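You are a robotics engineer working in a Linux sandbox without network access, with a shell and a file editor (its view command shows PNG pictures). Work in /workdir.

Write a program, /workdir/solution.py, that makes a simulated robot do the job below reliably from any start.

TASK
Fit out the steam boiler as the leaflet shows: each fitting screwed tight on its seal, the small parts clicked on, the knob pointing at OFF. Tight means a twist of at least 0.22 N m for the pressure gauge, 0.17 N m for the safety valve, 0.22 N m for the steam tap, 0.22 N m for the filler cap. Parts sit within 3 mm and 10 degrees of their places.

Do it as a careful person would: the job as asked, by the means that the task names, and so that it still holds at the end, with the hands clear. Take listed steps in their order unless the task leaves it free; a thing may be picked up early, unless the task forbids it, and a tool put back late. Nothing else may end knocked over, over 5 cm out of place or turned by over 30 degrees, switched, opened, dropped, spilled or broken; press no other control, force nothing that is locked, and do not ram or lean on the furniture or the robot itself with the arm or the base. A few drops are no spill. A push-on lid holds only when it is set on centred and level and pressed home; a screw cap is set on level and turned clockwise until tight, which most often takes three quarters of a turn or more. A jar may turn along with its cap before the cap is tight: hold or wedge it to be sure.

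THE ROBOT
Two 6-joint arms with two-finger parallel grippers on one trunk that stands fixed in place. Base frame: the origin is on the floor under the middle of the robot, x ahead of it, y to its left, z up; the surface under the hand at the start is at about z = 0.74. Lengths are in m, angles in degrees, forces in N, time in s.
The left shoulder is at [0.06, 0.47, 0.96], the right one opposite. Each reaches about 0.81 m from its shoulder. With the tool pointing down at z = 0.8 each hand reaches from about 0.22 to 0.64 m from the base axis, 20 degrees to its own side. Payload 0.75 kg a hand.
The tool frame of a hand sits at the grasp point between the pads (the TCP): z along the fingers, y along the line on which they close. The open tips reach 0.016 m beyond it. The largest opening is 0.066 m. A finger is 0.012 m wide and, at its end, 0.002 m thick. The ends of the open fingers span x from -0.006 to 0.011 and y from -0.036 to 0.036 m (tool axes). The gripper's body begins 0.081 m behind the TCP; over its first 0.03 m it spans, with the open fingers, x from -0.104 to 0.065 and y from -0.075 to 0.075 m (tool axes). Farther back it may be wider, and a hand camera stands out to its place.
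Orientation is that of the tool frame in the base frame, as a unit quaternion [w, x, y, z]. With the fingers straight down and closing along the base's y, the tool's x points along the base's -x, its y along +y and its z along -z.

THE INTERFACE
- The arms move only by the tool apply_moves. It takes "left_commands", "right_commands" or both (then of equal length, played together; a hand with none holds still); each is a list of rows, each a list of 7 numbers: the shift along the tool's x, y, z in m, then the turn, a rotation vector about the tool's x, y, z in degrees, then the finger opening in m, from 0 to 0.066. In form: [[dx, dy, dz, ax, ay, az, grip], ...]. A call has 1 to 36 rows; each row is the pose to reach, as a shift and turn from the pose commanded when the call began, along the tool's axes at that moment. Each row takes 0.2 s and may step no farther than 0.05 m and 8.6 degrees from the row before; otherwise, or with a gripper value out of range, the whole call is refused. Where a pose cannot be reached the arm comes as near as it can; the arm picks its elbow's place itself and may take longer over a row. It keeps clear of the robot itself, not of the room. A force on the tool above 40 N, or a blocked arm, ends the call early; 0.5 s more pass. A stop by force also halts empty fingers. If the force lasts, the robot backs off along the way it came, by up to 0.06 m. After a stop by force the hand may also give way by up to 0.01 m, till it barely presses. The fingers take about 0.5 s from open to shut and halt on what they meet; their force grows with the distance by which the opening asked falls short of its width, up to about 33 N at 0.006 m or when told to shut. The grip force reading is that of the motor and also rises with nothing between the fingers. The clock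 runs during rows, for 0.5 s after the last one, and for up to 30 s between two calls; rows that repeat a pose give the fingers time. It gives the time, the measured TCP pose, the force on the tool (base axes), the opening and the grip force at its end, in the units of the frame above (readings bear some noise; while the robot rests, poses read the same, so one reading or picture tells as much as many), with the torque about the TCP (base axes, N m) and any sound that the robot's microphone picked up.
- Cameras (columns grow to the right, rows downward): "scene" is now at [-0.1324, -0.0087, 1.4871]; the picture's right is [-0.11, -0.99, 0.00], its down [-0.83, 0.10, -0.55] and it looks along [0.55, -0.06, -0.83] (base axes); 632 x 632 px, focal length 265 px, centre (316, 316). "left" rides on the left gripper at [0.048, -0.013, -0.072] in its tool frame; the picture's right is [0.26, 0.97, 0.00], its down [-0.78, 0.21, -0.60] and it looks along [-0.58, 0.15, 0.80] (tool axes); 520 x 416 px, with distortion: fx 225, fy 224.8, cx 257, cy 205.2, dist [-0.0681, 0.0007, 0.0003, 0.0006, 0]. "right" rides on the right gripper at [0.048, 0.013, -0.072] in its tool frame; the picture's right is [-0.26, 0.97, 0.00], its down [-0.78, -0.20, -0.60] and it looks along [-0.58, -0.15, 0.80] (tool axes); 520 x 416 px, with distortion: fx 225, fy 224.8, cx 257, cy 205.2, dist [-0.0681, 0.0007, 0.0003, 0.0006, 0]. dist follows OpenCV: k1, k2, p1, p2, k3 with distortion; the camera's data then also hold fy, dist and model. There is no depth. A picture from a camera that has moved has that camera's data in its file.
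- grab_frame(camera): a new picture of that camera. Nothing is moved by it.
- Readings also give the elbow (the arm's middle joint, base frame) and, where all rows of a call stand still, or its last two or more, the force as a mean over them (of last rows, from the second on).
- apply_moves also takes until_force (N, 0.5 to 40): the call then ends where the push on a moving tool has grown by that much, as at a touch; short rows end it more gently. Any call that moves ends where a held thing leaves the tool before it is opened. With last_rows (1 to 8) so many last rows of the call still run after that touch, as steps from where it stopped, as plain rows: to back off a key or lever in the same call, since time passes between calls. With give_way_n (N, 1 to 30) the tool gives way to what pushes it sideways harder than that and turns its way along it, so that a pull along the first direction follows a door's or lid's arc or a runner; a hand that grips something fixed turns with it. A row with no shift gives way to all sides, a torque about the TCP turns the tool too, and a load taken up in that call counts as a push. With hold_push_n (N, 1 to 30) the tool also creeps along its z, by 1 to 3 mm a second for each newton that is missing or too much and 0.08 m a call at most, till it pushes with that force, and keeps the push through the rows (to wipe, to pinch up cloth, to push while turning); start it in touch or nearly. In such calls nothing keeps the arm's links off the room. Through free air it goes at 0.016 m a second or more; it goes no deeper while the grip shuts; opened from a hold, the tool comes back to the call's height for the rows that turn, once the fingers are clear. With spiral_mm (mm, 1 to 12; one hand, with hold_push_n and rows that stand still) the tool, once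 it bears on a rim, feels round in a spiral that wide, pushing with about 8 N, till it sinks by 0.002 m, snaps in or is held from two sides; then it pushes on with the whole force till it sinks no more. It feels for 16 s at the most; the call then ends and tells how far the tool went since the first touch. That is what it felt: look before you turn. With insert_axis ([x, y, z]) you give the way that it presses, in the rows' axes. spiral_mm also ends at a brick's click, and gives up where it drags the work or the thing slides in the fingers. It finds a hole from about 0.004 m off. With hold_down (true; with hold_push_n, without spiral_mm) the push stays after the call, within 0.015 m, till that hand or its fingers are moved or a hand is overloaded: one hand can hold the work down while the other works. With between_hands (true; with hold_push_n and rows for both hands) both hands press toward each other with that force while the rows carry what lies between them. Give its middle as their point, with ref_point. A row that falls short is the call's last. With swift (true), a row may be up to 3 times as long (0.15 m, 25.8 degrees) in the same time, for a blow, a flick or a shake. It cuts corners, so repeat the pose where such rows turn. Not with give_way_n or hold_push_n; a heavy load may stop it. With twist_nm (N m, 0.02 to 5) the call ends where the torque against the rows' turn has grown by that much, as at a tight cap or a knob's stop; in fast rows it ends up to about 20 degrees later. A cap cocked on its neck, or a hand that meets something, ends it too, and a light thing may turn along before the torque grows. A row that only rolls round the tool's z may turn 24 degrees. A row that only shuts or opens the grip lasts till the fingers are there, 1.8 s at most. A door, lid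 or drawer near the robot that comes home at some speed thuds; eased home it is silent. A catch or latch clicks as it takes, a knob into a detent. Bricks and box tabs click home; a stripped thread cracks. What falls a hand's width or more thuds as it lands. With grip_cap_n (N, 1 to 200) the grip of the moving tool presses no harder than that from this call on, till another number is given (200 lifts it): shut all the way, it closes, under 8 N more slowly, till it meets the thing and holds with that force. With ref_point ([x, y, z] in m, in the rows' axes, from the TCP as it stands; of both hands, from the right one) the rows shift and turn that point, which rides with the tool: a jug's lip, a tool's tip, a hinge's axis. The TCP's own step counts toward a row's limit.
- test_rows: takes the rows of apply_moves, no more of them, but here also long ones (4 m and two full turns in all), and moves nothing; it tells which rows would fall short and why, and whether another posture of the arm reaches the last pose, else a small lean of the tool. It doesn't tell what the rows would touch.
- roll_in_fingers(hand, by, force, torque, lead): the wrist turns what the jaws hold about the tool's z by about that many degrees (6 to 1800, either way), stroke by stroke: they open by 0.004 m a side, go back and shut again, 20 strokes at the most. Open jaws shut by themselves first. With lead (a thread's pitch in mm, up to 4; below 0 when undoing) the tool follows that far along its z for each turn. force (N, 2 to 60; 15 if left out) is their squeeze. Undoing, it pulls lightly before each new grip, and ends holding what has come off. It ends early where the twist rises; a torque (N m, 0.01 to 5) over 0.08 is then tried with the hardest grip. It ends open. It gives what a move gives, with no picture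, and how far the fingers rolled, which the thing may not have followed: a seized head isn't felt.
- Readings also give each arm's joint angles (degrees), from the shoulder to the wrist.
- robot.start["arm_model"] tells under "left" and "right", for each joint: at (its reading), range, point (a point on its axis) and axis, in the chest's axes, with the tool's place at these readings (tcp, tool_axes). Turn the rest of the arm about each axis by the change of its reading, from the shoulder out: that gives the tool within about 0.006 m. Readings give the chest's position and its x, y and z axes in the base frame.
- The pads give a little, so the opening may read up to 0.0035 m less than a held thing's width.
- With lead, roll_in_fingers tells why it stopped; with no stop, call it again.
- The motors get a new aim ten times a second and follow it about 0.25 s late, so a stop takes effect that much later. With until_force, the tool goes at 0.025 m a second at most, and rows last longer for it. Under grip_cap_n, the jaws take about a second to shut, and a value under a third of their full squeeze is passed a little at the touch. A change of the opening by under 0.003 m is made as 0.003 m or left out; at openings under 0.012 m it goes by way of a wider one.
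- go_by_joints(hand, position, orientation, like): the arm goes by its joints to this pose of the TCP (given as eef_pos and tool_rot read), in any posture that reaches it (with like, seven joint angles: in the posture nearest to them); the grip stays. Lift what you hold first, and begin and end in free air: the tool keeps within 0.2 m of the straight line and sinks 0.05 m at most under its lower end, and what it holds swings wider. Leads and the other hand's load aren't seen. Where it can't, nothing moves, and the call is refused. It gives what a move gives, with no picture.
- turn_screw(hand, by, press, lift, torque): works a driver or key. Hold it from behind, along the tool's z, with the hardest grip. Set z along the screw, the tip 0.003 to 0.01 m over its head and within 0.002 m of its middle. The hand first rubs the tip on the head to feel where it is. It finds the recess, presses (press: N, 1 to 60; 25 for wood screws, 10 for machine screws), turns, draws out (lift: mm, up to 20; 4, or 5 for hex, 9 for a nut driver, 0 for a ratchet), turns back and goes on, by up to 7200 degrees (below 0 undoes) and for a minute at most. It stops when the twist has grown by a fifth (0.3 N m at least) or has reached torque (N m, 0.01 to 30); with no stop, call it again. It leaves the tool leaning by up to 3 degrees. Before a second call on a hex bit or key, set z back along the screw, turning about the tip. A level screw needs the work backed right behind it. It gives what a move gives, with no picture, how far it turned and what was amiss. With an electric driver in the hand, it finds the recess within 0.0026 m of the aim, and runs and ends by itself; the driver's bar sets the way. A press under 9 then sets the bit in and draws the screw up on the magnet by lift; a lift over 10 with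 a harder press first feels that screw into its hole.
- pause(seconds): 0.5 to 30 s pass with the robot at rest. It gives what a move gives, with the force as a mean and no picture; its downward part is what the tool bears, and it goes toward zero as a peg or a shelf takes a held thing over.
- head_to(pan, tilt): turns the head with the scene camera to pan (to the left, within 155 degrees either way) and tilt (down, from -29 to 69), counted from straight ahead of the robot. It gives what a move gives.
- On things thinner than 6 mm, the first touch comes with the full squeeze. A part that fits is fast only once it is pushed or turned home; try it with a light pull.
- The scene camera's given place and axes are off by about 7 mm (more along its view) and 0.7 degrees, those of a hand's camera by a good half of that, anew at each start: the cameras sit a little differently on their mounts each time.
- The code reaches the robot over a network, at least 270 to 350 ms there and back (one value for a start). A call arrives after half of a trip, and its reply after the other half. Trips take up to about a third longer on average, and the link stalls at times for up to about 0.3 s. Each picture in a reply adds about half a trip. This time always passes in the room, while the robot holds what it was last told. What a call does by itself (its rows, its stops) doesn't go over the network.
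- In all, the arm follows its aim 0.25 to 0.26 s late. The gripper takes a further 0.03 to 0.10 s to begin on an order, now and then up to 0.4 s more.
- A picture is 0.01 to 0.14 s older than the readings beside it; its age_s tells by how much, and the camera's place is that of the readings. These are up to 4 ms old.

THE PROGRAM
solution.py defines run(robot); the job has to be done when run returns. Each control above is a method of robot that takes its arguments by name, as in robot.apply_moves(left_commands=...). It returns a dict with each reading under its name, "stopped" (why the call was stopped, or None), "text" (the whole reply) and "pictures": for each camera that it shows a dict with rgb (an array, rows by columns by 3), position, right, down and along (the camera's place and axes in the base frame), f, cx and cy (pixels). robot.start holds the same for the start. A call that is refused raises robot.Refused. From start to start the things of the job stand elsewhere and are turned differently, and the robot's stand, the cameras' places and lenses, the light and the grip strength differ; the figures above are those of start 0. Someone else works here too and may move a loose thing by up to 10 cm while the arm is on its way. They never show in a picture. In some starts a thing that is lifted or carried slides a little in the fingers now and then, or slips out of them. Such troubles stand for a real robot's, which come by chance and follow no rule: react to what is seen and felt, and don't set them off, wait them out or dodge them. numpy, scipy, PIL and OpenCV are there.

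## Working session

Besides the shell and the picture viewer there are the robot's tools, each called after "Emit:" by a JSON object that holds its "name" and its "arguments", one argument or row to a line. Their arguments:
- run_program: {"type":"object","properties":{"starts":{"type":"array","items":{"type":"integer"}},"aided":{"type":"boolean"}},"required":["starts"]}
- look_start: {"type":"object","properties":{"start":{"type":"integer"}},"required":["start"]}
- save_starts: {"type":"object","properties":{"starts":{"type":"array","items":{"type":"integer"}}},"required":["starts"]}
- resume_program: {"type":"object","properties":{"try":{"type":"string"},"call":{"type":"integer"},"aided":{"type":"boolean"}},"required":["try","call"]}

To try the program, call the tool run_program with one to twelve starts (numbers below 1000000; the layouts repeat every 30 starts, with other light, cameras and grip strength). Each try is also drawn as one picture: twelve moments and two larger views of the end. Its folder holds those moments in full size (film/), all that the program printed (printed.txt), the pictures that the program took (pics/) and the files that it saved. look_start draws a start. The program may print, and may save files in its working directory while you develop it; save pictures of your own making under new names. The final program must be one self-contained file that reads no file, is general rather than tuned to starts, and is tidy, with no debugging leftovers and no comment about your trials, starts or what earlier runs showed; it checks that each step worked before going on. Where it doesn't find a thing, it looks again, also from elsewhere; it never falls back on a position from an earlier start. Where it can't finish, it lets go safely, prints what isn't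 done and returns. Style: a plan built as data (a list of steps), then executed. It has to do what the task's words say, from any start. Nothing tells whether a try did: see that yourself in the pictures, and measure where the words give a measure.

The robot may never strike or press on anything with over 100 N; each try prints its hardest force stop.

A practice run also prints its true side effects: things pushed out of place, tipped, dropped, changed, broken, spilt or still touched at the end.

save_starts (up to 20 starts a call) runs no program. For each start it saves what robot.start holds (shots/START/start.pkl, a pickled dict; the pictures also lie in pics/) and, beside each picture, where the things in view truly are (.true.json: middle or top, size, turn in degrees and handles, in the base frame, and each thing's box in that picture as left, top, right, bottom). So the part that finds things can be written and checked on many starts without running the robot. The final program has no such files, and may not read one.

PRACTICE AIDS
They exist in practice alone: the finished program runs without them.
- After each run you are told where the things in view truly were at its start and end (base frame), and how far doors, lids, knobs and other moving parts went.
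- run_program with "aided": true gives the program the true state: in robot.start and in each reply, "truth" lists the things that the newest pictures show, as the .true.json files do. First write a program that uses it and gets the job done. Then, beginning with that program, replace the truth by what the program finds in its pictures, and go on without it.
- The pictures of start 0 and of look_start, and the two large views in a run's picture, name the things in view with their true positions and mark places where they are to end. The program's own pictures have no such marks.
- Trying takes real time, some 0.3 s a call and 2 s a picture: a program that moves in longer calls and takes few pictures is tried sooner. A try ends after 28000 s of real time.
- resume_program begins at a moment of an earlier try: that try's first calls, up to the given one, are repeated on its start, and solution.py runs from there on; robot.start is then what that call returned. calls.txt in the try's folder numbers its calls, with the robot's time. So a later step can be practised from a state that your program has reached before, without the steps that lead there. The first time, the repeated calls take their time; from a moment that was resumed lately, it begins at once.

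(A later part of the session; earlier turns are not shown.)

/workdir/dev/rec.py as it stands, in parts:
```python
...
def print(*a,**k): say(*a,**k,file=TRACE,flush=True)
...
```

Emit:
{"name": "run_program", "arguments": {
  "starts": [33,36,38,42,43,37],
  "aided": true
}}

```text
start 33: the program ran to its end; ended at 2691 s after 1509 calls; force stops 11, the hardest at 49 N; side effects: none; picture: runs/069_start33/film.png
truly, at the start (base frame, m): blue seal middle [0.525, 0.284, 0.764], turned -96.0 degrees; red seal middle [0.518, 0.215, 0.764], turned -96.0 degrees; green seal middle [0.6, 0.277, 0.764], turned -96.0 degrees; black seal middle [0.593, 0.207, 0.764], turned -96.0 degrees; strainer middle [0.365, 0.198, 0.759], turned -171.0 degrees; pressure gauge middle [0.68, -0.437, 0.762], turned -82.0 degrees; safety valve middle [0.655, -0.26, 0.753], turned 134.0 degrees; steam tap middle [0.36, -0.508, 0.751], turned -130.0 degrees; filler cap middle [0.564, -0.52, 0.763], turned -152.0 degrees; red handwheel middle [0.465, -0.489, 0.748], turned -86.0 degrees; red lamp lens middle [0.48, 0.363, 0.748], turned 23.0 degrees; green lamp lens middle [0.403, 0.263, 0.748], turned -41.0 degrees; heat knob middle [0.363, -0.137, 0.75], turned -179.0 degrees; blue outlet stopper middle [0.347, 0.147, 0.75], turned 113.0 degrees; stopper stand middle [0.355, -0.255, 0.75], turned -90.0 degrees; seal board middle [0.561, 0.246, 0.754], turned -96.0 degrees
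truly, at the end (base frame, m): red seal middle [0.515, 0.215, 0.764], turned -95.0 degrees; green seal middle [0.534, -0.137, 0.854], turned -174.0 degrees; pressure gauge middle [0.545, 0.055, 0.871], turned -23.0 degrees; safety valve middle [0.545, -0.045, 0.882], turned -180.0 degrees; steam tap middle [0.368, -0.453, 0.751], turned -153.0 degrees; filler cap middle [0.453, 0.055, 0.872], turned 95.0 degrees; red handwheel middle [0.807, -0.219, 0.748], turned -125.0 degrees; red lamp lens middle [0.479, -0.015, 0.849], turned 45.0 degrees; green lamp lens middle [0.433, -0.015, 0.849], turned -174.0 degrees; heat knob middle [0.363, -0.137, 0.75], turned -179.0 degrees; blue outlet stopper middle [0.453, -0.15, 0.862], turned 131.0 degrees; stopper stand middle [0.355, -0.255, 0.75], turned -90.0 degrees; fitting board middle [0.537, -0.354, 0.75], turned -99.0 degrees; seal board middle [0.558, 0.246, 0.754], turned -96.0 degrees
END t2691 cpu 114 c1509 EXC; green seal FAILED; EXC; red seal FAILED; blue seal +2; strainer +1; filler cap +1; steam tap FAILED; red handwheel FAILED; heat knob FAILED

start 36: the program ran to its end; ended at 3332 s after 1906 calls; force stops 2, the hardest at 44 N; side effects: boiler filler on the floor; picture: runs/069_start36/film.png
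truly, at the start (base frame, m): blue seal middle [0.369, 0.36, 0.764], turned -82.0 degrees; red seal middle [0.379, 0.291, 0.764], turned -82.0 degrees; green seal middle [0.444, 0.371, 0.764], turned -82.0 degrees; black seal middle [0.453, 0.301, 0.764], turned -82.0 degrees; strainer middle [0.544, 0.359, 0.759], turned 143.0 degrees; pressure gauge middle [0.355, -0.367, 0.762], turned 95.0 degrees; safety valve middle [0.306, -0.061, 0.753], turned -47.0 degrees; steam tap middle [0.54, -0.257, 0.751], turned -2.0 degrees; filler cap middle [0.491, -0.14, 0.765], turned -169.0 degrees; red handwheel middle [0.359, -0.097, 0.748], turned -2.0 degrees; green lamp lens middle [0.337, 0.102, 0.748], turned 2.0 degrees; heat knob middle [0.454, -0.316, 0.75], turned -66.0 degrees; blue outlet stopper middle [0.436, -0.208, 0.75], turned -48.0 degrees; stopper stand middle [0.355, -0.155, 0.75], turned -90.0 degrees; seal board middle [0.414, 0.331, 0.754], turned -82.0 degrees; fitting board middle [0.635, -0.299, 0.75], turned -116.0 degrees
truly, at the end (base frame, m): 
END t3332 cpu 202 c1906 black seal +3; red seal +1; filler cap FAILED; steam tap +1; red handwheel FAILED; blue stopper +1

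start 38: the program ran to its end; ended at 2817 s after 1616 calls; force stops 3, the hardest at 40 N; side effects: none; picture: runs/069_start38/film.png
truly, at the start (base frame, m): blue seal middle [0.461, 0.338, 0.764], turned -113.0 degrees; red seal middle [0.434, 0.273, 0.764], turned -113.0 degrees; green seal middle [0.53, 0.309, 0.764], turned -113.0 degrees; black seal middle [0.503, 0.245, 0.764], turned -113.0 degrees; strainer middle [0.337, 0.265, 0.759], turned -64.0 degrees; pressure gauge middle [0.551, -0.24, 0.762], turned 22.0 degrees; safety valve middle [0.395, -0.408, 0.753], turned -116.0 degrees; steam tap middle [0.416, -0.492, 0.751], turned -12.0 degrees; filler cap middle [0.597, -0.401, 0.769], turned 41.0 degrees; red handwheel middle [0.309, -0.341, 0.748], turned -155.0 degrees; red lamp lens middle [0.276, -0.067, 0.748], turned -156.0 degrees; green lamp lens middle [0.323, 0.324, 0.748], turned 58.0 degrees; heat knob middle [0.376, -0.297, 0.75], turned -114.0 degrees; blue outlet stopper middle [0.481, -0.502, 0.75], turned 137.0 degrees; stopper stand middle [0.305, -0.255, 0.75], turned -90.0 degrees; fitting board middle [0.5, -0.355, 0.75], turned -90.0 degrees
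truly, at the end (base frame, m): blue seal middle [0.495, 0.056, 0.847], turned -77.0 degrees; pressure gauge middle [0.495, 0.055, 0.871], turned -46.0 degrees; safety valve middle [0.495, -0.045, 0.882], turned -159.0 degrees; steam tap middle [0.499, -0.14, 0.877], turned 50.0 degrees; filler cap middle [0.403, 0.055, 0.872], turned -142.0 degrees; red handwheel middle [0.495, -0.145, 0.904], turned -28.0 degrees; red lamp lens middle [0.429, -0.015, 0.849], turned -73.0 degrees; green lamp lens middle [0.383, -0.015, 0.849], turned -30.0 degrees; heat knob middle [0.4, -0.08, 0.85], turned -88.0 degrees; blue outlet stopper middle [0.403, -0.15, 0.862], turned 119.0 degrees; stopper stand middle [0.305, -0.255, 0.75], turned -90.0 degrees; fitting board middle [0.505, -0.352, 0.75], turned -90.0 degrees; seal board middle [0.481, 0.291, 0.754], turned -113.0 degrees
END t2817 cpu 139 c1616 black seal +1; filler cap +1; red handwheel +2; red lens FAILED

start 42: the program ran to its end; ended at 2711 s after 1507 calls; force stops 3, the hardest at 45 N; side effects: none; picture: runs/069_start42/film.png
truly, at the start (base frame, m): blue seal middle [0.474, 0.241, 0.764], turned -56.0 degrees; red seal middle [0.513, 0.183, 0.764], turned -56.0 degrees; green seal middle [0.536, 0.283, 0.764], turned -56.0 degrees; black seal middle [0.575, 0.225, 0.764], turned -56.0 degrees; pressure gauge middle [0.517, -0.556, 0.762], turned 164.0 degrees; safety valve middle [0.291, -0.462, 0.753], turned 103.0 degrees; filler cap middle [0.543, -0.359, 0.773], turned 73.0 degrees; red handwheel middle [0.595, -0.282, 0.748], turned 69.0 degrees; red lamp lens middle [0.298, -0.049, 0.748], turned 77.0 degrees; green lamp lens middle [0.361, 0.182, 0.748], turned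 170.0 degrees; heat knob middle [0.631, -0.444, 0.75], turned 156.0 degrees; blue outlet stopper middle [0.277, -0.167, 0.75], turned -116.0 degrees; stopper stand middle [0.305, -0.305, 0.75], turned -90.0 degrees; fitting board middle [0.5, -0.405, 0.75], turned -90.0 degrees; seal board middle [0.527, 0.234, 0.754], turned -56.0 degrees
truly, at the end (base frame, m): blue seal middle [0.496, 0.004, 0.847], turned -124.0 degrees; red seal middle [0.494, -0.095, 0.847], turned -128.0 degrees; green seal middle [0.495, -0.195, 0.847], turned -110.0 degrees; black seal middle [0.404, 0.005, 0.847], turned -88.0 degrees; pressure gauge middle [0.495, 0.005, 0.871], turned -35.0 degrees; safety valve middle [0.495, -0.095, 0.882], turned 171.0 degrees; steam tap middle [0.5, -0.192, 0.877], turned 35.0 degrees; filler cap middle [0.403, 0.005, 0.872], turned -15.0 degrees; red handwheel middle [0.495, -0.195, 0.904], turned -61.0 degrees; red lamp lens middle [0.429, -0.065, 0.85], turned 152.0 degrees; green lamp lens middle [0.383, -0.065, 0.849], turned 89.0 degrees; heat knob middle [0.4, -0.13, 0.85], turned -90.0 degrees; blue outlet stopper middle [0.403, -0.2, 0.862], turned 115.0 degrees; stopper stand middle [0.305, -0.305, 0.75], turned -90.0 degrees; fitting board middle [0.5, -0.405, 0.75], turned -90.0 degrees; seal board middle [0.524, 0.234, 0.754], turned -55.0 degrees
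END t2711 cpu 104 c1507 black seal +1; green seal +1; red seal +2; strainer FAILED; steam tap +1; red handwheel +1; blue stopper +1

start 43: the program ran to its end; ended at 2480 s after 1395 calls; force stops 2, the hardest at 46 N; side effects: none; picture: runs/069_start43/film.png
truly, at the start (base frame, m): blue seal middle [0.466, 0.304, 0.764], turned -96.0 degrees; red seal middle [0.46, 0.234, 0.764], turned -96.0 degrees; green seal middle [0.541, 0.296, 0.764], turned -96.0 degrees; black seal middle [0.534, 0.227, 0.764], turned -96.0 degrees; strainer middle [0.274, 0.373, 0.759], turned 41.0 degrees; pressure gauge middle [0.711, -0.369, 0.762], turned -5.0 degrees; safety valve middle [0.575, -0.265, 0.758], turned 86.0 degrees; steam tap middle [0.482, -0.289, 0.761], turned 127.0 degrees; filler cap middle [0.566, -0.499, 0.763], turned 171.0 degrees; red handwheel middle [0.352, -0.327, 0.748], turned 49.0 degrees; red lamp lens middle [0.374, 0.172, 0.748], turned 49.0 degrees; heat knob middle [0.338, -0.476, 0.75], turned 135.0 degrees; stopper stand middle [0.305, -0.255, 0.75], turned -90.0 degrees; seal board middle [0.503, 0.265, 0.754], turned -96.0 degrees; fitting board middle [0.5, -0.355, 0.75], turned -90.0 degrees
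truly, at the end (base frame, m): red seal middle [0.495, -0.044, 0.857], turned 72.0 degrees; green seal middle [0.495, -0.146, 0.847], turned -152.0 degrees; black seal middle [0.404, 0.055, 0.847], turned -87.0 degrees; pressure gauge middle [0.495, 0.055, 0.871], turned 12.0 degrees; filler cap middle [0.403, 0.055, 0.872], turned -162.0 degrees; red handwheel middle [0.633, 0.012, 0.759], turned -88.0 degrees; red lamp lens middle [0.429, -0.015, 0.849], turned 82.0 degrees; green lamp lens middle [0.383, -0.015, 0.849], turned 104.0 degrees; heat knob middle [0.4, -0.08, 0.85], turned -90.0 degrees; blue outlet stopper middle [0.95, -0.211, 0.75], turned -164.0 degrees; stopper stand middle [0.305, -0.255, 0.75], turned -90.0 degrees; fitting board middle [0.5, -0.355, 0.75], turned -90.0 degrees; seal board middle [0.501, 0.265, 0.754], turned -95.0 degrees
END t2480 cpu 156 c1395 black seal +1; red seal FAILED; blue seal +1; safety valve FAILED; steam tap FAILED; EXC; red handwheel FAILED; green lens +1; blue stopper FAILED

start 37: the program ran to its end; ended at 2515 s after 1371 calls; force stops 1, the hardest at 43 N; side effects: none; picture: runs/069_start37/film.png
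truly, at the start (base frame, m): blue seal middle [0.441, 0.448, 0.764], turned -54.0 degrees; red seal middle [0.482, 0.391, 0.764], turned -54.0 degrees; green seal middle [0.502, 0.492, 0.764], turned -54.0 degrees; black seal middle [0.543, 0.435, 0.764], turned -54.0 degrees; strainer middle [0.309, 0.444, 0.759], turned -17.0 degrees; pressure gauge middle [0.49, -0.227, 0.772], turned 36.0 degrees; safety valve middle [0.326, 0.063, 0.753], turned -97.0 degrees; steam tap middle [0.277, -0.228, 0.751], turned 92.0 degrees; filler cap middle [0.64, -0.113, 0.763], turned -146.0 degrees; red handwheel middle [0.393, -0.296, 0.748], turned -108.0 degrees; green lamp lens middle [0.572, 0.279, 0.748], turned -122.0 degrees; heat knob middle [0.275, -0.036, 0.75], turned -177.0 degrees; blue outlet stopper middle [0.47, -0.334, 0.75], turned -109.0 degrees; stopper stand middle [0.305, -0.105, 0.75], turned -90.0 degrees; fitting board middle [0.484, -0.169, 0.75], turned -90.0 degrees; seal board middle [0.494, 0.443, 0.754], turned -54.0 degrees
truly, at the end (base frame, m): blue seal middle [0.495, 0.204, 0.847], turned -177.0 degrees; red seal middle [0.496, 0.105, 0.847], turned 1.0 degrees; green seal middle [0.495, 0.005, 0.847], turned -33.0 degrees; black seal middle [0.403, 0.204, 0.847], turned 179.0 degrees; pressure gauge middle [0.495, 0.205, 0.871], turned -39.0 degrees; safety valve middle [0.326, 0.063, 0.753], turned -97.0 degrees; steam tap middle [0.489, 0.007, 0.877], turned 156.0 degrees; filler cap middle [0.403, 0.205, 0.872], turned -136.0 degrees; red handwheel middle [0.495, 0.005, 0.904], turned -166.0 degrees; green lamp lens middle [0.383, 0.135, 0.849], turned -126.0 degrees; heat knob middle [0.4, 0.07, 0.85], turned -88.0 degrees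; blue outlet stopper middle [0.403, 0.0, 0.862], turned 179.0 degrees; seal board middle [0.492, 0.442, 0.754], turned -54.0 degrees; fitting board middle [0.484, -0.169, 0.75], turned -90.0 degrees; stopper stand middle [0.305, -0.105, 0.75], turned -90.0 degrees
END t2515 cpu 157 c1371 green seal +1; red seal +1; blue seal +1; safety valve FAILED; pressure gauge FAILED; red handwheel +1; red lens FAILED
```

```bash
cd /workdir && grep -v '^  turn\|^ck ' runs/069_start33/trace.txt | cut -c1-170
```

```text
missing []
== black seal t110 c46
 plan black seal c46 cost 0.9 left hold 0 final True tilts 15 15
  peck c81 [0. 0.] err [ 0.1 -0.1 -6.3 -0.1 -0.3 -0. ] w 49.8 [0.453, 0.055, 0.868] y-162.0 t9 
  seat c84 [-0.2 -0.4  5.1] tilt 0.3 head 17 [0.453, 0.054, 0.847] y-163.0 t0
  push c121 n7 f[np.int64(21)] left 0.4 click 0
  seat c124 [-0.3 -0.4  4.2] tilt 0.4 head 16 [0.453, 0.054, 0.847] y-163.0 t0
== green seal t256 c124
 plan green seal c124 cost 7.8 left hold 0 final False tilts 15 15
 plan green seal c146 cost 4.8 right hold 1 final True tilts 15 15
  peck c206 [0. 0.] err [ 0.1 -0.   2.1  0.4 -0.9  0.3] w 6.7 [0.545, -0.143, 0.864] y-141.0 t11 
  seat c209 [-0.7  0.2 15.4] tilt 33.5 head 47 [0.545, -0.144, 0.86] y-136.0 t25
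green seal, try 1: the green seal hangs askew
 plan green seal c220 cost 1.6 right hold 0 final True tilts 7 30
!! 237 stopped in row 12 (right hand): the force on the tool passed its limit at 40 N (the readin
green seal, try 2: the right arm was stopped: stopped in row 12 (right hand): the force on the tool passed its limit at 40 N (the readings are from after the stop); the c
!! 239 stopped in row 8 (right hand): the force on the tool passed its limit at 40 N (the reading
green seal, try 3: the right arm was stopped: stopped in row 8 (right hand): the force on the tool passed its limit at 40 N (the readings are from after the stop); the co
!! 241 stopped in row 8 (right hand): the force on the tool passed its limit at 41 N (the reading
green seal, try 4: the right arm was stopped: stopped in row 8 (right hand): the force on the tool passed its limit at 41 N (the readings are from after the stop); the co
FAILED green seal
!! 243 stopped in row 7 (right hand): the force on the tool passed its limit at 40 N (the reading
Traceback (most recent call last):
  File "solution.py", line 2098, in simple
    else: print('FAILED',step.part);W.withdraw()
                                    ~~~~~~~~~~^^
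  File "solution.py", line 1974, in withdraw
    self.clear_hands()
    ~~~~~~~~~~~~~~~~^^
  File "solution.py", line 1687, in clear_hands
    self.rise(arm, pace=0.12)
    ~~~~~~~~~^^^^^^^^^^^^^^^^
  File "solution.py", line 1577, in rise
    self.slide(arm, arm.tool_at(lifted(arm, arm.q, height)), pace)
    ~~~~~~~~~~^^^^^^^^^^^^^^^^^^^^^^^^^^^^^^^^^^^^^^^^^^^^^^^^^^^^
  File "solution.py", line 1574, in slide
    arm.insist(arm.slide(T, pace=pace))
    ~~~~~~~~~~^^^^^^^^^^^^^^^^^^^^^^^^^
  File "solution.py", line 269, in insist
    raise Trouble(f'the {self.side} arm was stopped: {self.stop or "out of reach"}')
<run_path>.Trouble: the right arm was stopped: stopped in row 7 (right hand): the force on the tool passed its limit at 40 N (the readings are from after the stop); the c

== red seal t441 c243
 plan red seal c243 cost 2.6 left hold 0 final True tilts 45 45
!! 245 stopped in row 3 (right hand): the force on the tool passed its limit at 47 N (the reading
red seal, try 1: the right arm was stopped: stopped in row 3 (right hand): the force on the tool passed its limit at 47 N (the readings are from after the stop); the comm
!! 247 stopped in row 7 (right hand): the force on the tool passed its limit at 40 N (the reading
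red seal, try 2: the right arm was stopped: stopped in row 7 (right hand): the force on the tool passed its limit at 40 N (the readings are from after the stop); the comm
!! 249 stopped in row 7 (right hand): the force on the tool passed its limit at 40 N (the reading
red seal, try 3: the right arm was stopped: stopped in row 7 (right hand): the force on the tool passed its limit at 40 N (the readings are from after the stop); the comm
!! 251 stopped in row 7 (right hand): the force on the tool passed its limit at 40 N (the reading
red seal, try 4: the right arm was stopped: stopped in row 7 (right hand): the force on the tool passed its limit at 40 N (the readings are from after the stop); the comm
FAILED red seal
!! 253 stopped in row 7 (right hand): the force on the tool passed its limit at 40 N (the reading
Traceback (most recent call last):
  File "solution.py", line 2098, in simple
    else: print('FAILED',step.part);W.withdraw()
                                    ~~~~~~~~~~^^
  File "solution.py", line 1974, in withdraw
    self.clear_hands()
    ~~~~~~~~~~~~~~~~^^
  File "solution.py", line 1687, in clear_hands
    self.rise(arm, pace=0.12)
    ~~~~~~~~~^^^^^^^^^^^^^^^^
  File "solution.py", line 1577, in rise
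    self.slide(arm, arm.tool_at(lifted(arm, arm.q, height)), pace)
    ~~~~~~~~~~^^^^^^^^^^^^^^^^^^^^^^^^^^^^^^^^^^^^^^^^^^^^^^^^^^^^
  File "solution.py", line 1574, in slide
    arm.insist(arm.slide(T, pace=pace))
    ~~~~~~~~~~^^^^^^^^^^^^^^^^^^^^^^^^^
  File "solution.py", line 269, in insist
    raise Trouble(f'the {self.side} arm was stopped: {self.stop or "out of reach"}')
<run_path>.Trouble: the right arm was stopped: stopped in row 7 (right hand): the force on the tool passed its limit at 40 N (the readings are from after the stop); the c

== blue seal t457 c253
 plan blue seal c253 cost 0.8 left hold 0 final True tilts 30 30
!! 255 stopped in row 4 (right hand): the force on the tool passed its limit at 49 N (the reading
blue seal, try 1: the right arm was stopped: stopped in row 4 (right hand): the force on the tool passed its limit at 49 N (the readings are from after the stop); the com
 plan blue seal c282 cost 0.8 left hold 0 final True tilts 30 30
  peck c308 [0. 0.] err [ 0.6 -0.9 -3.8 -0.1 -0.3 -0. ] w 23.0 [0.546, 0.054, 0.86] y158.0 t3 
  seat c311 [ 0.8 -0.1 19.2] tilt 24.1 head -14 [0.546, 0.054, 0.86] y158.0 t3
blue seal, try 2: the blue seal hangs askew
  push c349 n7 f[np.int64(21)] left -0.1 click 0
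  seat c352 [-0.2  0.8  4.3] tilt 0.3 head -4 [0.545, 0.056, 0.847] y162.0 t0
== strainer t626 c352
 plan strainer c352 cost 0.4 left hold 0 final True tilts 15 15
strainer, try 1: the fingers missed the strainer
 plan strainer c375 cost 0.3 left hold 0 final True tilts 15 15
  peck c416 [0. 0.] err [ 1.7 -1.6 19.4 -0.6 -0.4  0. ] w 3.0 [0.455, 0.054, 0.889] y-75.0 t6 
  peck c433 [1.2 0. ] err [ 0.8 -1.1 20.5 -0.2 -0.2  0.1] w 3.0 [0.454, 0.054, 0.889] y-75.0 t6 
  peck c451 [-0.6  1. ] err [ 0.9 -0.7 -0.3 -0.1 -0.2  0.1] w 3.8 [0.452, 0.055, 0.868] y-75.0 t0 
  seat c454 [-0.4 -0.2  9.5] tilt 1.7 head -74 [0.452, 0.055, 0.868] y-75.0 t0
== filler cap t753 c454
 plan filler cap c454 cost 1.2 right hold 0 final True tilts 37 38
  peck c488 [0. 0.] err [ 0.3  0.8 16.9  0.2 -0.3  0.1] w 48.8 [0.454, 0.058, 0.894] y-164.0 t1 
  peck c508 [1.2 0. ] err [ 0.1  0.8 16.5  0.1 -0.  -0.1] w 48.8 [0.455, 0.058, 0.894] y-168.0 t1 
  peck c529 [-0.6  1. ] err [ 1.9  2.9 17.3  0.7 -0.6 -0.1] w 48.8 [0.455, 0.059, 0.893] y-168.0 t4 
  peck c545 [-0.6 -1. ] err [ 1.3  1.7 16.4  0.5 -0.3  0. ] w 48.8 [0.455, 0.058, 0.894] y-167.0 t0 
filler cap, try 1: the filler cap does not go on
 plan filler cap c566 cost 0.2 left hold 0 final True tilts 15 15
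  peck c594 [0. 0.] err [ 1.3 -0.4  1.8 -0.3 -0.1  0.3] w 48.1 [0.453, 0.055, 0.878] y94.0 t0 
  seat c597 [-1.   0.5 15.7] tilt 2.4 head -43 [0.453, 0.055, 0.878] y93.0 t0
  strokes c606 left 120 lean 23
  seat c659 [ 0.7  2.3 10.2] tilt 2.8 head -40 [0.453, 0.055, 0.872] y95.0 t0
== safety valve t1160 c659
 plan safety valve c659 cost 5.3 right hold 0 final False tilts 23 16
 plan safety valve c683 cost 1.8 right hold 0 final True tilts 44 45
  peck c710 [0. 0.] err [ 0.7 -0.6 -1.1  0.  -0.2 -0.1] w 24.1 [0.545, -0.045, 0.886] y-179.0 t0 
  seat c713 [ 0.  -0.1 12.7] tilt 0.1 head 120 [0.545, -0.045, 0.886] y-179.0 t0
  strokes c727 right 75 lean 38
  seat c796 [-0.   0.6  7.8] tilt 0.9 head 125 [0.545, -0.045, 0.882] y-180.0 t0
== steam tap t1502 c796
 plan steam tap c796 cost 2.6 right hold 0 final True tilts 43 52
steam tap, try 1: something is in the way of the right hand
 plan steam tap c858 cost 2.0 right hold 0 final True tilts 56 38
steam tap, try 2: the steam tap is not where it was
 plan steam tap c870 cost 2.4 right hold 0 final True tilts 51 45
steam tap, try 3: the steam tap is not where it was
 plan steam tap c881 cost 2.3 right hold 0 final True tilts 50 45
steam tap, try 4: the steam tap is not where it was
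FAILED steam tap
== pressure gauge t1661 c888
 plan pressure gauge c888 cost 2.8 right hold 0 final True tilts 45 45
  peck c922 [0. 0.] err [ 0.7 -0.4  2.2  0.3  0.4 -0.3] w 49.0 [0.545, 0.055, 0.876] y10.0 t0 
  seat c925 [ 0.2  2.  11.8] tilt 2.5 head 136 [0.545, 0.055, 0.876] y10.0 t0
  strokes c938 left 75 lean 38
  seat c1170 [-0.4  0.   8.1] tilt 1.0 head 135 [0.545, 0.055, 0.871] y-23.0 t0
== red handwheel t2170 c1170
 plan red handwheel c1170 cost 0.5 right hold 0 final True tilts 15 15
  peck c1220 [0. 0.] err [-0.6  0.1 -2.8 -0.   0.1  0. ] w 37.2 [0.543, -0.145, 0.9] y45.0 t1 
  push c1222 n1 f[3] left -4.5 click 0
red handwheel, try 1: the red handwheel is not seen on its site
 plan red handwheel c1234 cost 0.6 right hold 0 final True tilts 23 23
  peck c1281 [0. 0.] err [ 0.3 -0.3 -1.   0.1 -0.1  0.2] w 36.5 [0.545, -0.145, 0.904] y90.0 t178 
  push c1283 n1 f[3] left -5.2 click 0
red handwheel, try 2: the red handwheel is not seen on its site
 plan red handwheel c1295 cost inf left hold 0 final True tilts 135 135
red handwheel, try 3: no hand can bring the red handwheel to its place
 plan red handwheel c1304 cost inf left hold 0 final True tilts 135 135
red handwheel, try 4: no hand can bring the red handwheel to its place
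FAILED red handwheel
== green lens t2377 c1309
 plan green lens c1309 cost 0.7 left hold 0 final True tilts 22 22
  peck c1337 [0. 0.] err [-0.4  0.4 -2.   0.4 -0.1 -0.1] w 18.6 [0.433, -0.015, 0.85] y-176.0 t1 
!! 1344 stopped in row 2 (left hand): the force on the tool passed its limit at 40 N (the readings
  push c1345 n7 f[np.int64(21)] left -0.7 click 0
  seat c1348 [0.4 0.1 2.9] tilt 1.6 head -134 [0.433, -0.015, 0.85] y-177.0 t0
  push c1368 n5 f[np.int64(15)] left -0.3 click 1
  seat c1371 [0.4 0.3 1.8] tilt 1.5 head -135 [0.433, -0.015, 0.849] y-174.0 t0
== red lens t2467 c1371
 plan red lens c1371 cost 2.1 left hold 0 final True tilts 22 23
  peck c1403 [0. 0.] err [ 1.2 -1.2  0.5 -0.3 -0.2 -0.1] w 16.0 [0.479, -0.015, 0.854] y45.0 t1 
  push c1410 n5 f[np.int64(15)] left -2.1 click 1
  seat c1413 [ 0.2  0.  -0.8] tilt 0.4 head 30 [0.479, -0.015, 0.849] y45.0 t0
  seat c1413 [ 0.2  0.  -0.8] tilt 0.4 head 30 [0.479, -0.015, 0.849] y45.0 t0
== blue stopper t2526 c1413
 plan blue stopper c1413 cost 4.7 left hold 0 final True tilts 37 52
  peck c1452 [0. 0.] err [ 0.5 -0.1  0.2 -0.  -0.5 -0.2] w 18.2 [0.453, -0.15, 0.863] y131.0 t2 
  push c1461 n5 f[np.int64(15)] left 0.4 click 1
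  seat c1464 [ 0.4 -0.4  3.3] tilt 0.8 head 90 [0.453, -0.15, 0.862] y131.0 t0
  seat c1464 [ 0.4 -0.4  3.3] tilt 0.8 head 90 [0.453, -0.15, 0.862] y131.0 t0
== heat knob t2596 c1464
 plan heat knob c1464 cost 0.2 right hold 0 final True tilts 15 15
heat knob, try 1: the heat knob is not where it was
 plan heat knob c1478 cost 0.3 right hold 0 final True tilts 15 15
heat knob, try 2: the heat knob is not where it was
 plan heat knob c1489 cost 0.3 right hold 0 final True tilts 15 15
heat knob, try 3: the heat knob is not where it was
 plan heat knob c1500 cost 0.3 right hold 0 final True tilts 15 15
heat knob, try 4: the heat knob is not where it was
FAILED heat knob
END t2691 cpu 114 c1509 EXC; green seal FAILED; EXC; red seal FAILED; blue seal +2; strainer +1; filler cap +1; steam tap FAILED; red handwheel FAILED; heat knob FAILED
```

```bash
cd /workdir && cat > dev/tr.py <<'E'
import sys,re
for run in sys.argv[1:]:
    t=open('/workdir/runs/%s/trace.txt'%run).read()
    t=re.sub(r'(?s)Traceback.*?\n(\S[^\n]*)\n\n',lambda m:'EXC '+m[1][:100]+'\n',t)
    t=re.sub(r'stopped in row \d+ \(\w+ hand\): the force on the tool passed its limit at (\d+) N.*',r'F\1',t).replace('np.int64','')
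    print('#####',run)
    for b in t.split('== '):
        if ', try ' in b or 'EXC' in b or b.count('peck')>1 or '!!' in b:
            print('== '+'\n'.join(l[:135] for l in b.split('\n') if l and not l.startswith(('  turn','ck '))))
E
python3 dev/tr.py 069_start36 069_start38
```

```text
##### 069_start36
== black seal t135 c52
 plan black seal c52 cost 0.6 left hold 0 final True tilts 0 0
  peck c83 [0. 0.] err [ 0.7 -0.1 -5.5 -0.2 -0.3 -0. ] w 49.1 [0.454, 0.155, 0.872] y-177.0 t1 
  seat c86 [ 0.5  0.  23.5] tilt 21.9 head 2 [0.453, 0.156, 0.866] y-179.0 t21
  push c127 n9 f[(27)] left 10.4 click 0
!! 128 F44
black seal, try 1: the left arm was stopped: F44
 plan black seal c138 cost 0.2 left hold 0 final True tilts 15 15
  peck c171 [0. 0.] err [ 0.2 -0.6 -3.9 -0.4 -0.1 -0. ] w 48.7 [0.454, 0.154, 0.867] y-34.0 t21 
  seat c174 [ 0.5 -0.1 23.4] tilt 21.2 head 139 [0.454, 0.154, 0.867] y-34.0 t21
  push c200 n9 f[(27)] left 26.3 click 0
  seat c203 [ 0.4 -0.2 24.6] tilt 17.9 head 140 [0.453, 0.154, 0.867] y-35.0 t18
black seal, try 2: the black seal is not down on its seat
 plan black seal c211 cost 0.1 left hold 0 final True tilts 3 15
black seal, try 3: the black seal is not seen in the hand
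 plan black seal c248 cost 4.1 left hold 1 final True tilts 7 8
  peck c278 [0. 0.] err [ 0.4  0.1  1.2 -0.7 -0.6 -0. ] w 5.7 [0.453, 0.154, 0.872] y-140.0 t175 
  seat c281 [ 0.3 -0.2 24.2] tilt 17.0 head -1 [0.453, 0.154, 0.867] y-140.0 t162
  push c313 n8 f[(21)] left 0.3 click 0
  seat c316 [-0.1 -0.   4.1] tilt 2.2 head -3 [0.453, 0.155, 0.847] y-137.0 t180
== red seal t656 c405
 plan red seal c405 cost 0.9 left hold 0 final True tilts 30 30
  peck c444 [0. 0.] err [ 1.4 -1.8 -3.8 -0.4 -0.3 -0.1] w 24.8 [0.376, 0.292, 0.764] y-82.0 t0 
  seat c447 [ 0.2  0.1 20. ] tilt 23.5 head 140 [0.376, 0.292, 0.764] y-82.0 t0
red seal, try 1: the red seal hangs askew
  push c486 n10 f[(21)] left 0.3 click 0
  seat c489 [0.1 0.  4.3] tilt 0.7 head 3 [0.376, 0.292, 0.764] y-82.0 t0
== filler cap t939 c624
 plan filler cap c624 cost 2.1 right hold 0 final False tilts 3 8
 plan filler cap c647 cost 0.0 left hold 0 final True tilts 7 7
filler cap, try 1: the left arm was stopped: stopped in row 7 (left hand): the held thing left the tool; the commanded pose is now the 
The filler cap is nowhere to be seen.
FAILED filler cap
== steam tap t1667 c936
 plan steam tap c936 cost 3.7 right hold 0 final True tilts 37 60
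!! 947 F40
steam tap, try 1: the right arm was stopped: F40
 plan steam tap c957 cost 5.6 right hold 0 final False tilts 9 16
 plan steam tap c986 cost 2.8 right hold 0 final True tilts 51 45
  peck c1017 [0. 0.] err [-1.4  0.4 -2.9 -0.1  0.   0.2] w 23.7 [0.54, -0.257, 0.751] y-2.0 t95 
  seat c1020 [ 1.2  0.5 10.8] tilt 0.9 head 76 [0.54, -0.257, 0.751] y-2.0 t95
  strokes c1034 right 75 lean 38
  seat c1145 [0.4 0.2 7.9] tilt 0.5 head 79 [0.54, -0.257, 0.751] y-2.0 t95
== red handwheel t2437 c1263
 plan red handwheel c1263 cost 1.2 right hold 0 final True tilts 30 30
  peck c1299 [0. 0.] err [ 0.2  0.3  1.1  0.3 -0.2 -0.3] w 37.2 [0.359, -0.097, 0.748] y-2.0 t0 
  push c1308 n6 f[(18)] left -3.1 click 0
  seat c1311 [-0.5 -0.1 55.9] tilt 0.5 head 127 [0.359, -0.097, 0.748] y-2.0 t0
  push c1337 n9 f[(27)] left -2.4 click 0
red handwheel, try 1: the red handwheel is not seen on its site
 plan red handwheel c1348 cost 4.4 right hold 0 final False tilts 21 15
 plan red handwheel c1372 cost 1.6 right hold 0 final True tilts 54 38
  peck c1403 [0. 0.] err [ 1.7  2.6 11.7  0.6 -0.6  0. ] w 37.6 [0.359, -0.097, 0.748] y-2.0 t0 
  peck c1421 [1.2 0. ] err [ 1.4  0.6 11.1  0.1 -0.3 -0.3] w 37.6 [0.359, -0.097, 0.748] y-2.0 t0 
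  peck c1459 [-0.6  1. ] err [ 1.7  0.6  9.4  0.5 -0.3 -0.3] w 37.6 [0.359, -0.097, 0.748] y-2.0 t0 
  peck c1477 [-0.6 -1. ] err [ 1.   1.1  9.9  0.8 -0.3 -0.4] w 37.6 [0.359, -0.097, 0.748] y-2.0 t0 
red handwheel, try 2: the red handwheel does not go on
 plan red handwheel c1499 cost 1.8 right hold 0 final True tilts 45 45
red handwheel, try 3: something is in the way of the right hand
 plan red handwheel c1552 cost 2.4 right hold 0 final True tilts 38 60
  peck c1583 [0. 0.] err [ 0.5 -0.2  7.7  0.2 -0.6  0. ] w 35.5 [0.359, -0.097, 0.748] y-2.0 t0 
  peck c1605 [1.2 0. ] err [ 1.5  1.4  7.8  0.  -0.8  0.3] w 35.5 [0.359, -0.097, 0.748] y-2.0 t0 
  peck c1625 [-0.6  1. ] err [ 0.9  2.   8.2  0.7 -0.5 -0.3] w 35.5 [0.359, -0.097, 0.748] y-2.0 t0 
  peck c1647 [-0.6 -1. ] err [ 0.7  0.   7.8 -0.  -0.7  0.2] w 35.5 [0.359, -0.097, 0.748] y-2.0 t0 
red handwheel, try 4: the red handwheel does not go on
FAILED red handwheel
== blue stopper t3145 c1782
 plan blue stopper c1782 cost 3.9 right hold 0 final True tilts 27 68
blue stopper, try 1: the blue stopper is not where it was
 plan blue stopper c1795 cost 3.6 right hold 0 final True tilts 23 68
  peck c1829 [0. 0.] err [ 0.6 -0.   0.1  0.4 -0.1 -0. ] w 18.3 [0.436, -0.208, 0.75] y-48.0 t91 
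  push c1836 n3 f[(9)] left 0.6 click 1
  seat c1839 [-0.2  0.1  3.7] tilt 1.0 head 104 [0.436, -0.208, 0.75] y-48.0 t91
  seat c1839 [-0.2  0.1  3.7] tilt 1.0 head 104 [0.436, -0.208, 0.75] y-48.0 t91
##### 069_start38
== black seal t109 c47
 plan black seal c47 cost 0.7 left hold 0 final True tilts 7 8
black seal, try 1: the black seal is not seen in the hand
 plan black seal c81 cost 0.7 left hold 0 final True tilts 7 8
  peck c112 [0. 0.] err [ 0.7 -0.4 -4.9 -0.1 -0.4  0.1] w 49.2 [0.403, 0.055, 0.867] y-96.0 t4 
  seat c115 [0.8 0.1 4.3] tilt 1.3 head 88 [0.404, 0.055, 0.847] y-95.0 t0
  push c151 n9 f[(27)] left 0.9 click 0
  seat c154 [ 0.7 -0.2  3.9] tilt 0.8 head 89 [0.404, 0.055, 0.847] y-95.0 t0
== filler cap t666 c438
 plan filler cap c438 cost 0.6 right hold 0 final True tilts 20 30
  peck c492 [0. 0.] err [ 0.9  1.8 16.9  0.6 -0.3  0. ] w 48.0 [0.402, 0.056, 0.894] y78.0 t2 
  peck c509 [1.2 0. ] err [ 0.6  1.6 17.7  0.4 -0.2 -0.1] w 47.8 [0.404, 0.057, 0.894] y78.0 t1 
  peck c524 [-0.6  1. ] err [ 1.1  1.9 16.4  0.6 -0.6  0.1] w 47.8 [0.402, 0.058, 0.894] y79.0 t2 
  peck c556 [-0.6 -1. ] err [ 0.3  1.4 16.9  0.4 -0.2  0.1] w 47.8 [0.401, 0.055, 0.894] y77.0 t1 
filler cap, try 1: the filler cap does not go on
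 plan filler cap c576 cost 0.8 right hold 0 final True tilts 30 30
  peck c641 [0. 0.] err [-0.4 -1.2  0.8  0.  -0.   0.3] w 48.7 [0.403, 0.055, 0.878] y22.0 t0 
  seat c644 [-0.2  1.2 16. ] tilt 5.3 head -49 [0.403, 0.055, 0.878] y22.0 t0
  strokes c659 left 300 lean 0
!! 709 F40
!! 728 F40
  seat c754 [-0.5  0.2 10.4] tilt 1.9 head -48 [0.403, 0.055, 0.872] y-142.0 t0
== safety valve t1181 c754
 plan safety valve c754 cost 2.9 right hold 0 final True tilts 39 52
  peck c784 [0. 0.] err [-0.4  0.2 -0.3 -0.3 -0.   0.2] w 24.0 [0.495, -0.045, 0.886] y-164.0 t0 
  seat c787 [-0.  -0.6 12.4] tilt 0.3 head 137 [0.495, -0.045, 0.886] y-164.0 t0
  strokes c800 right 105 lean 38
!! 833 F40
  seat c893 [ 0.1 -0.7  8.1] tilt 0.4 head 140 [0.495, -0.045, 0.882] y-159.0 t0
== red handwheel t1979 c1078
 plan red handwheel c1078 cost 0.2 right hold 0 final True tilts 7 7
  peck c1110 [0. 0.] err [ 1.   0.  10.6  0.3 -0.5 -0. ] w 37.2 [0.493, -0.144, 0.914] y30.0 t2 
  peck c1130 [1.2 0. ] err [ 1.1  0.5  9.8  0.6 -0.4  0.1] w 37.2 [0.495, -0.144, 0.914] y30.0 t2 
  peck c1166 [-0.6  1. ] err [ 0.8  0.3 10.8  0.4 -0.4 -0. ] w 37.2 [0.493, -0.143, 0.914] y30.0 t3 
  peck c1199 [-0.6 -1. ] err [ 0.7  0.6 10.8  0.3 -0.4  0.1] w 37.2 [0.493, -0.146, 0.914] y30.0 t2 
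red handwheel, try 1: the red handwheel does not go on
 plan red handwheel c1221 cost 0.2 right hold 0 final True tilts 8 8
red handwheel, try 2: the red handwheel is not where it was
 plan red handwheel c1233 cost 0.2 right hold 0 final True tilts 7 8
  peck c1265 [0. 0.] err [-0.2  0.3 -0.1  0.  -0.   0. ] w 37.2 [0.495, -0.145, 0.905] y-29.0 t3 
  push c1274 n5 f[(15)] left 0.0 click 1
  seat c1277 [-1.  -0.1 55.8] tilt 0.7 head 151 [0.495, -0.145, 0.904] y-28.0 t0
  seat c1277 [-1.  -0.1 55.8] tilt 0.7 head 151 [0.495, -0.145, 0.904] y-28.0 t0
== red lens t2336 c1350
 plan red lens c1350 cost 1.7 right hold 0 final True tilts 7 8
  peck c1381 [0. 0.] err [ 0.5  0.2  0.5 -0.1 -0.1 -0. ] w 16.1 [0.429, -0.015, 0.852] y-84.0 t2 
  push c1389 n5 f[(15)] left -4.1 click 0
  seat c1392 [0.2 0.1 0.3] tilt 0.2 head 75 [0.429, -0.015, 0.85] y-73.0 t0
  push c1413 n4 f[(12)] left -0.7 click 1
  seat c1416 [0.3 0.5 6.5] tilt 2.8 head 75 [0.429, -0.015, 0.849] y-73.0 t0
red lens, try 1: the red lens is not down on its seat
The red lens is nowhere to be seen.
FAILED red lens
```

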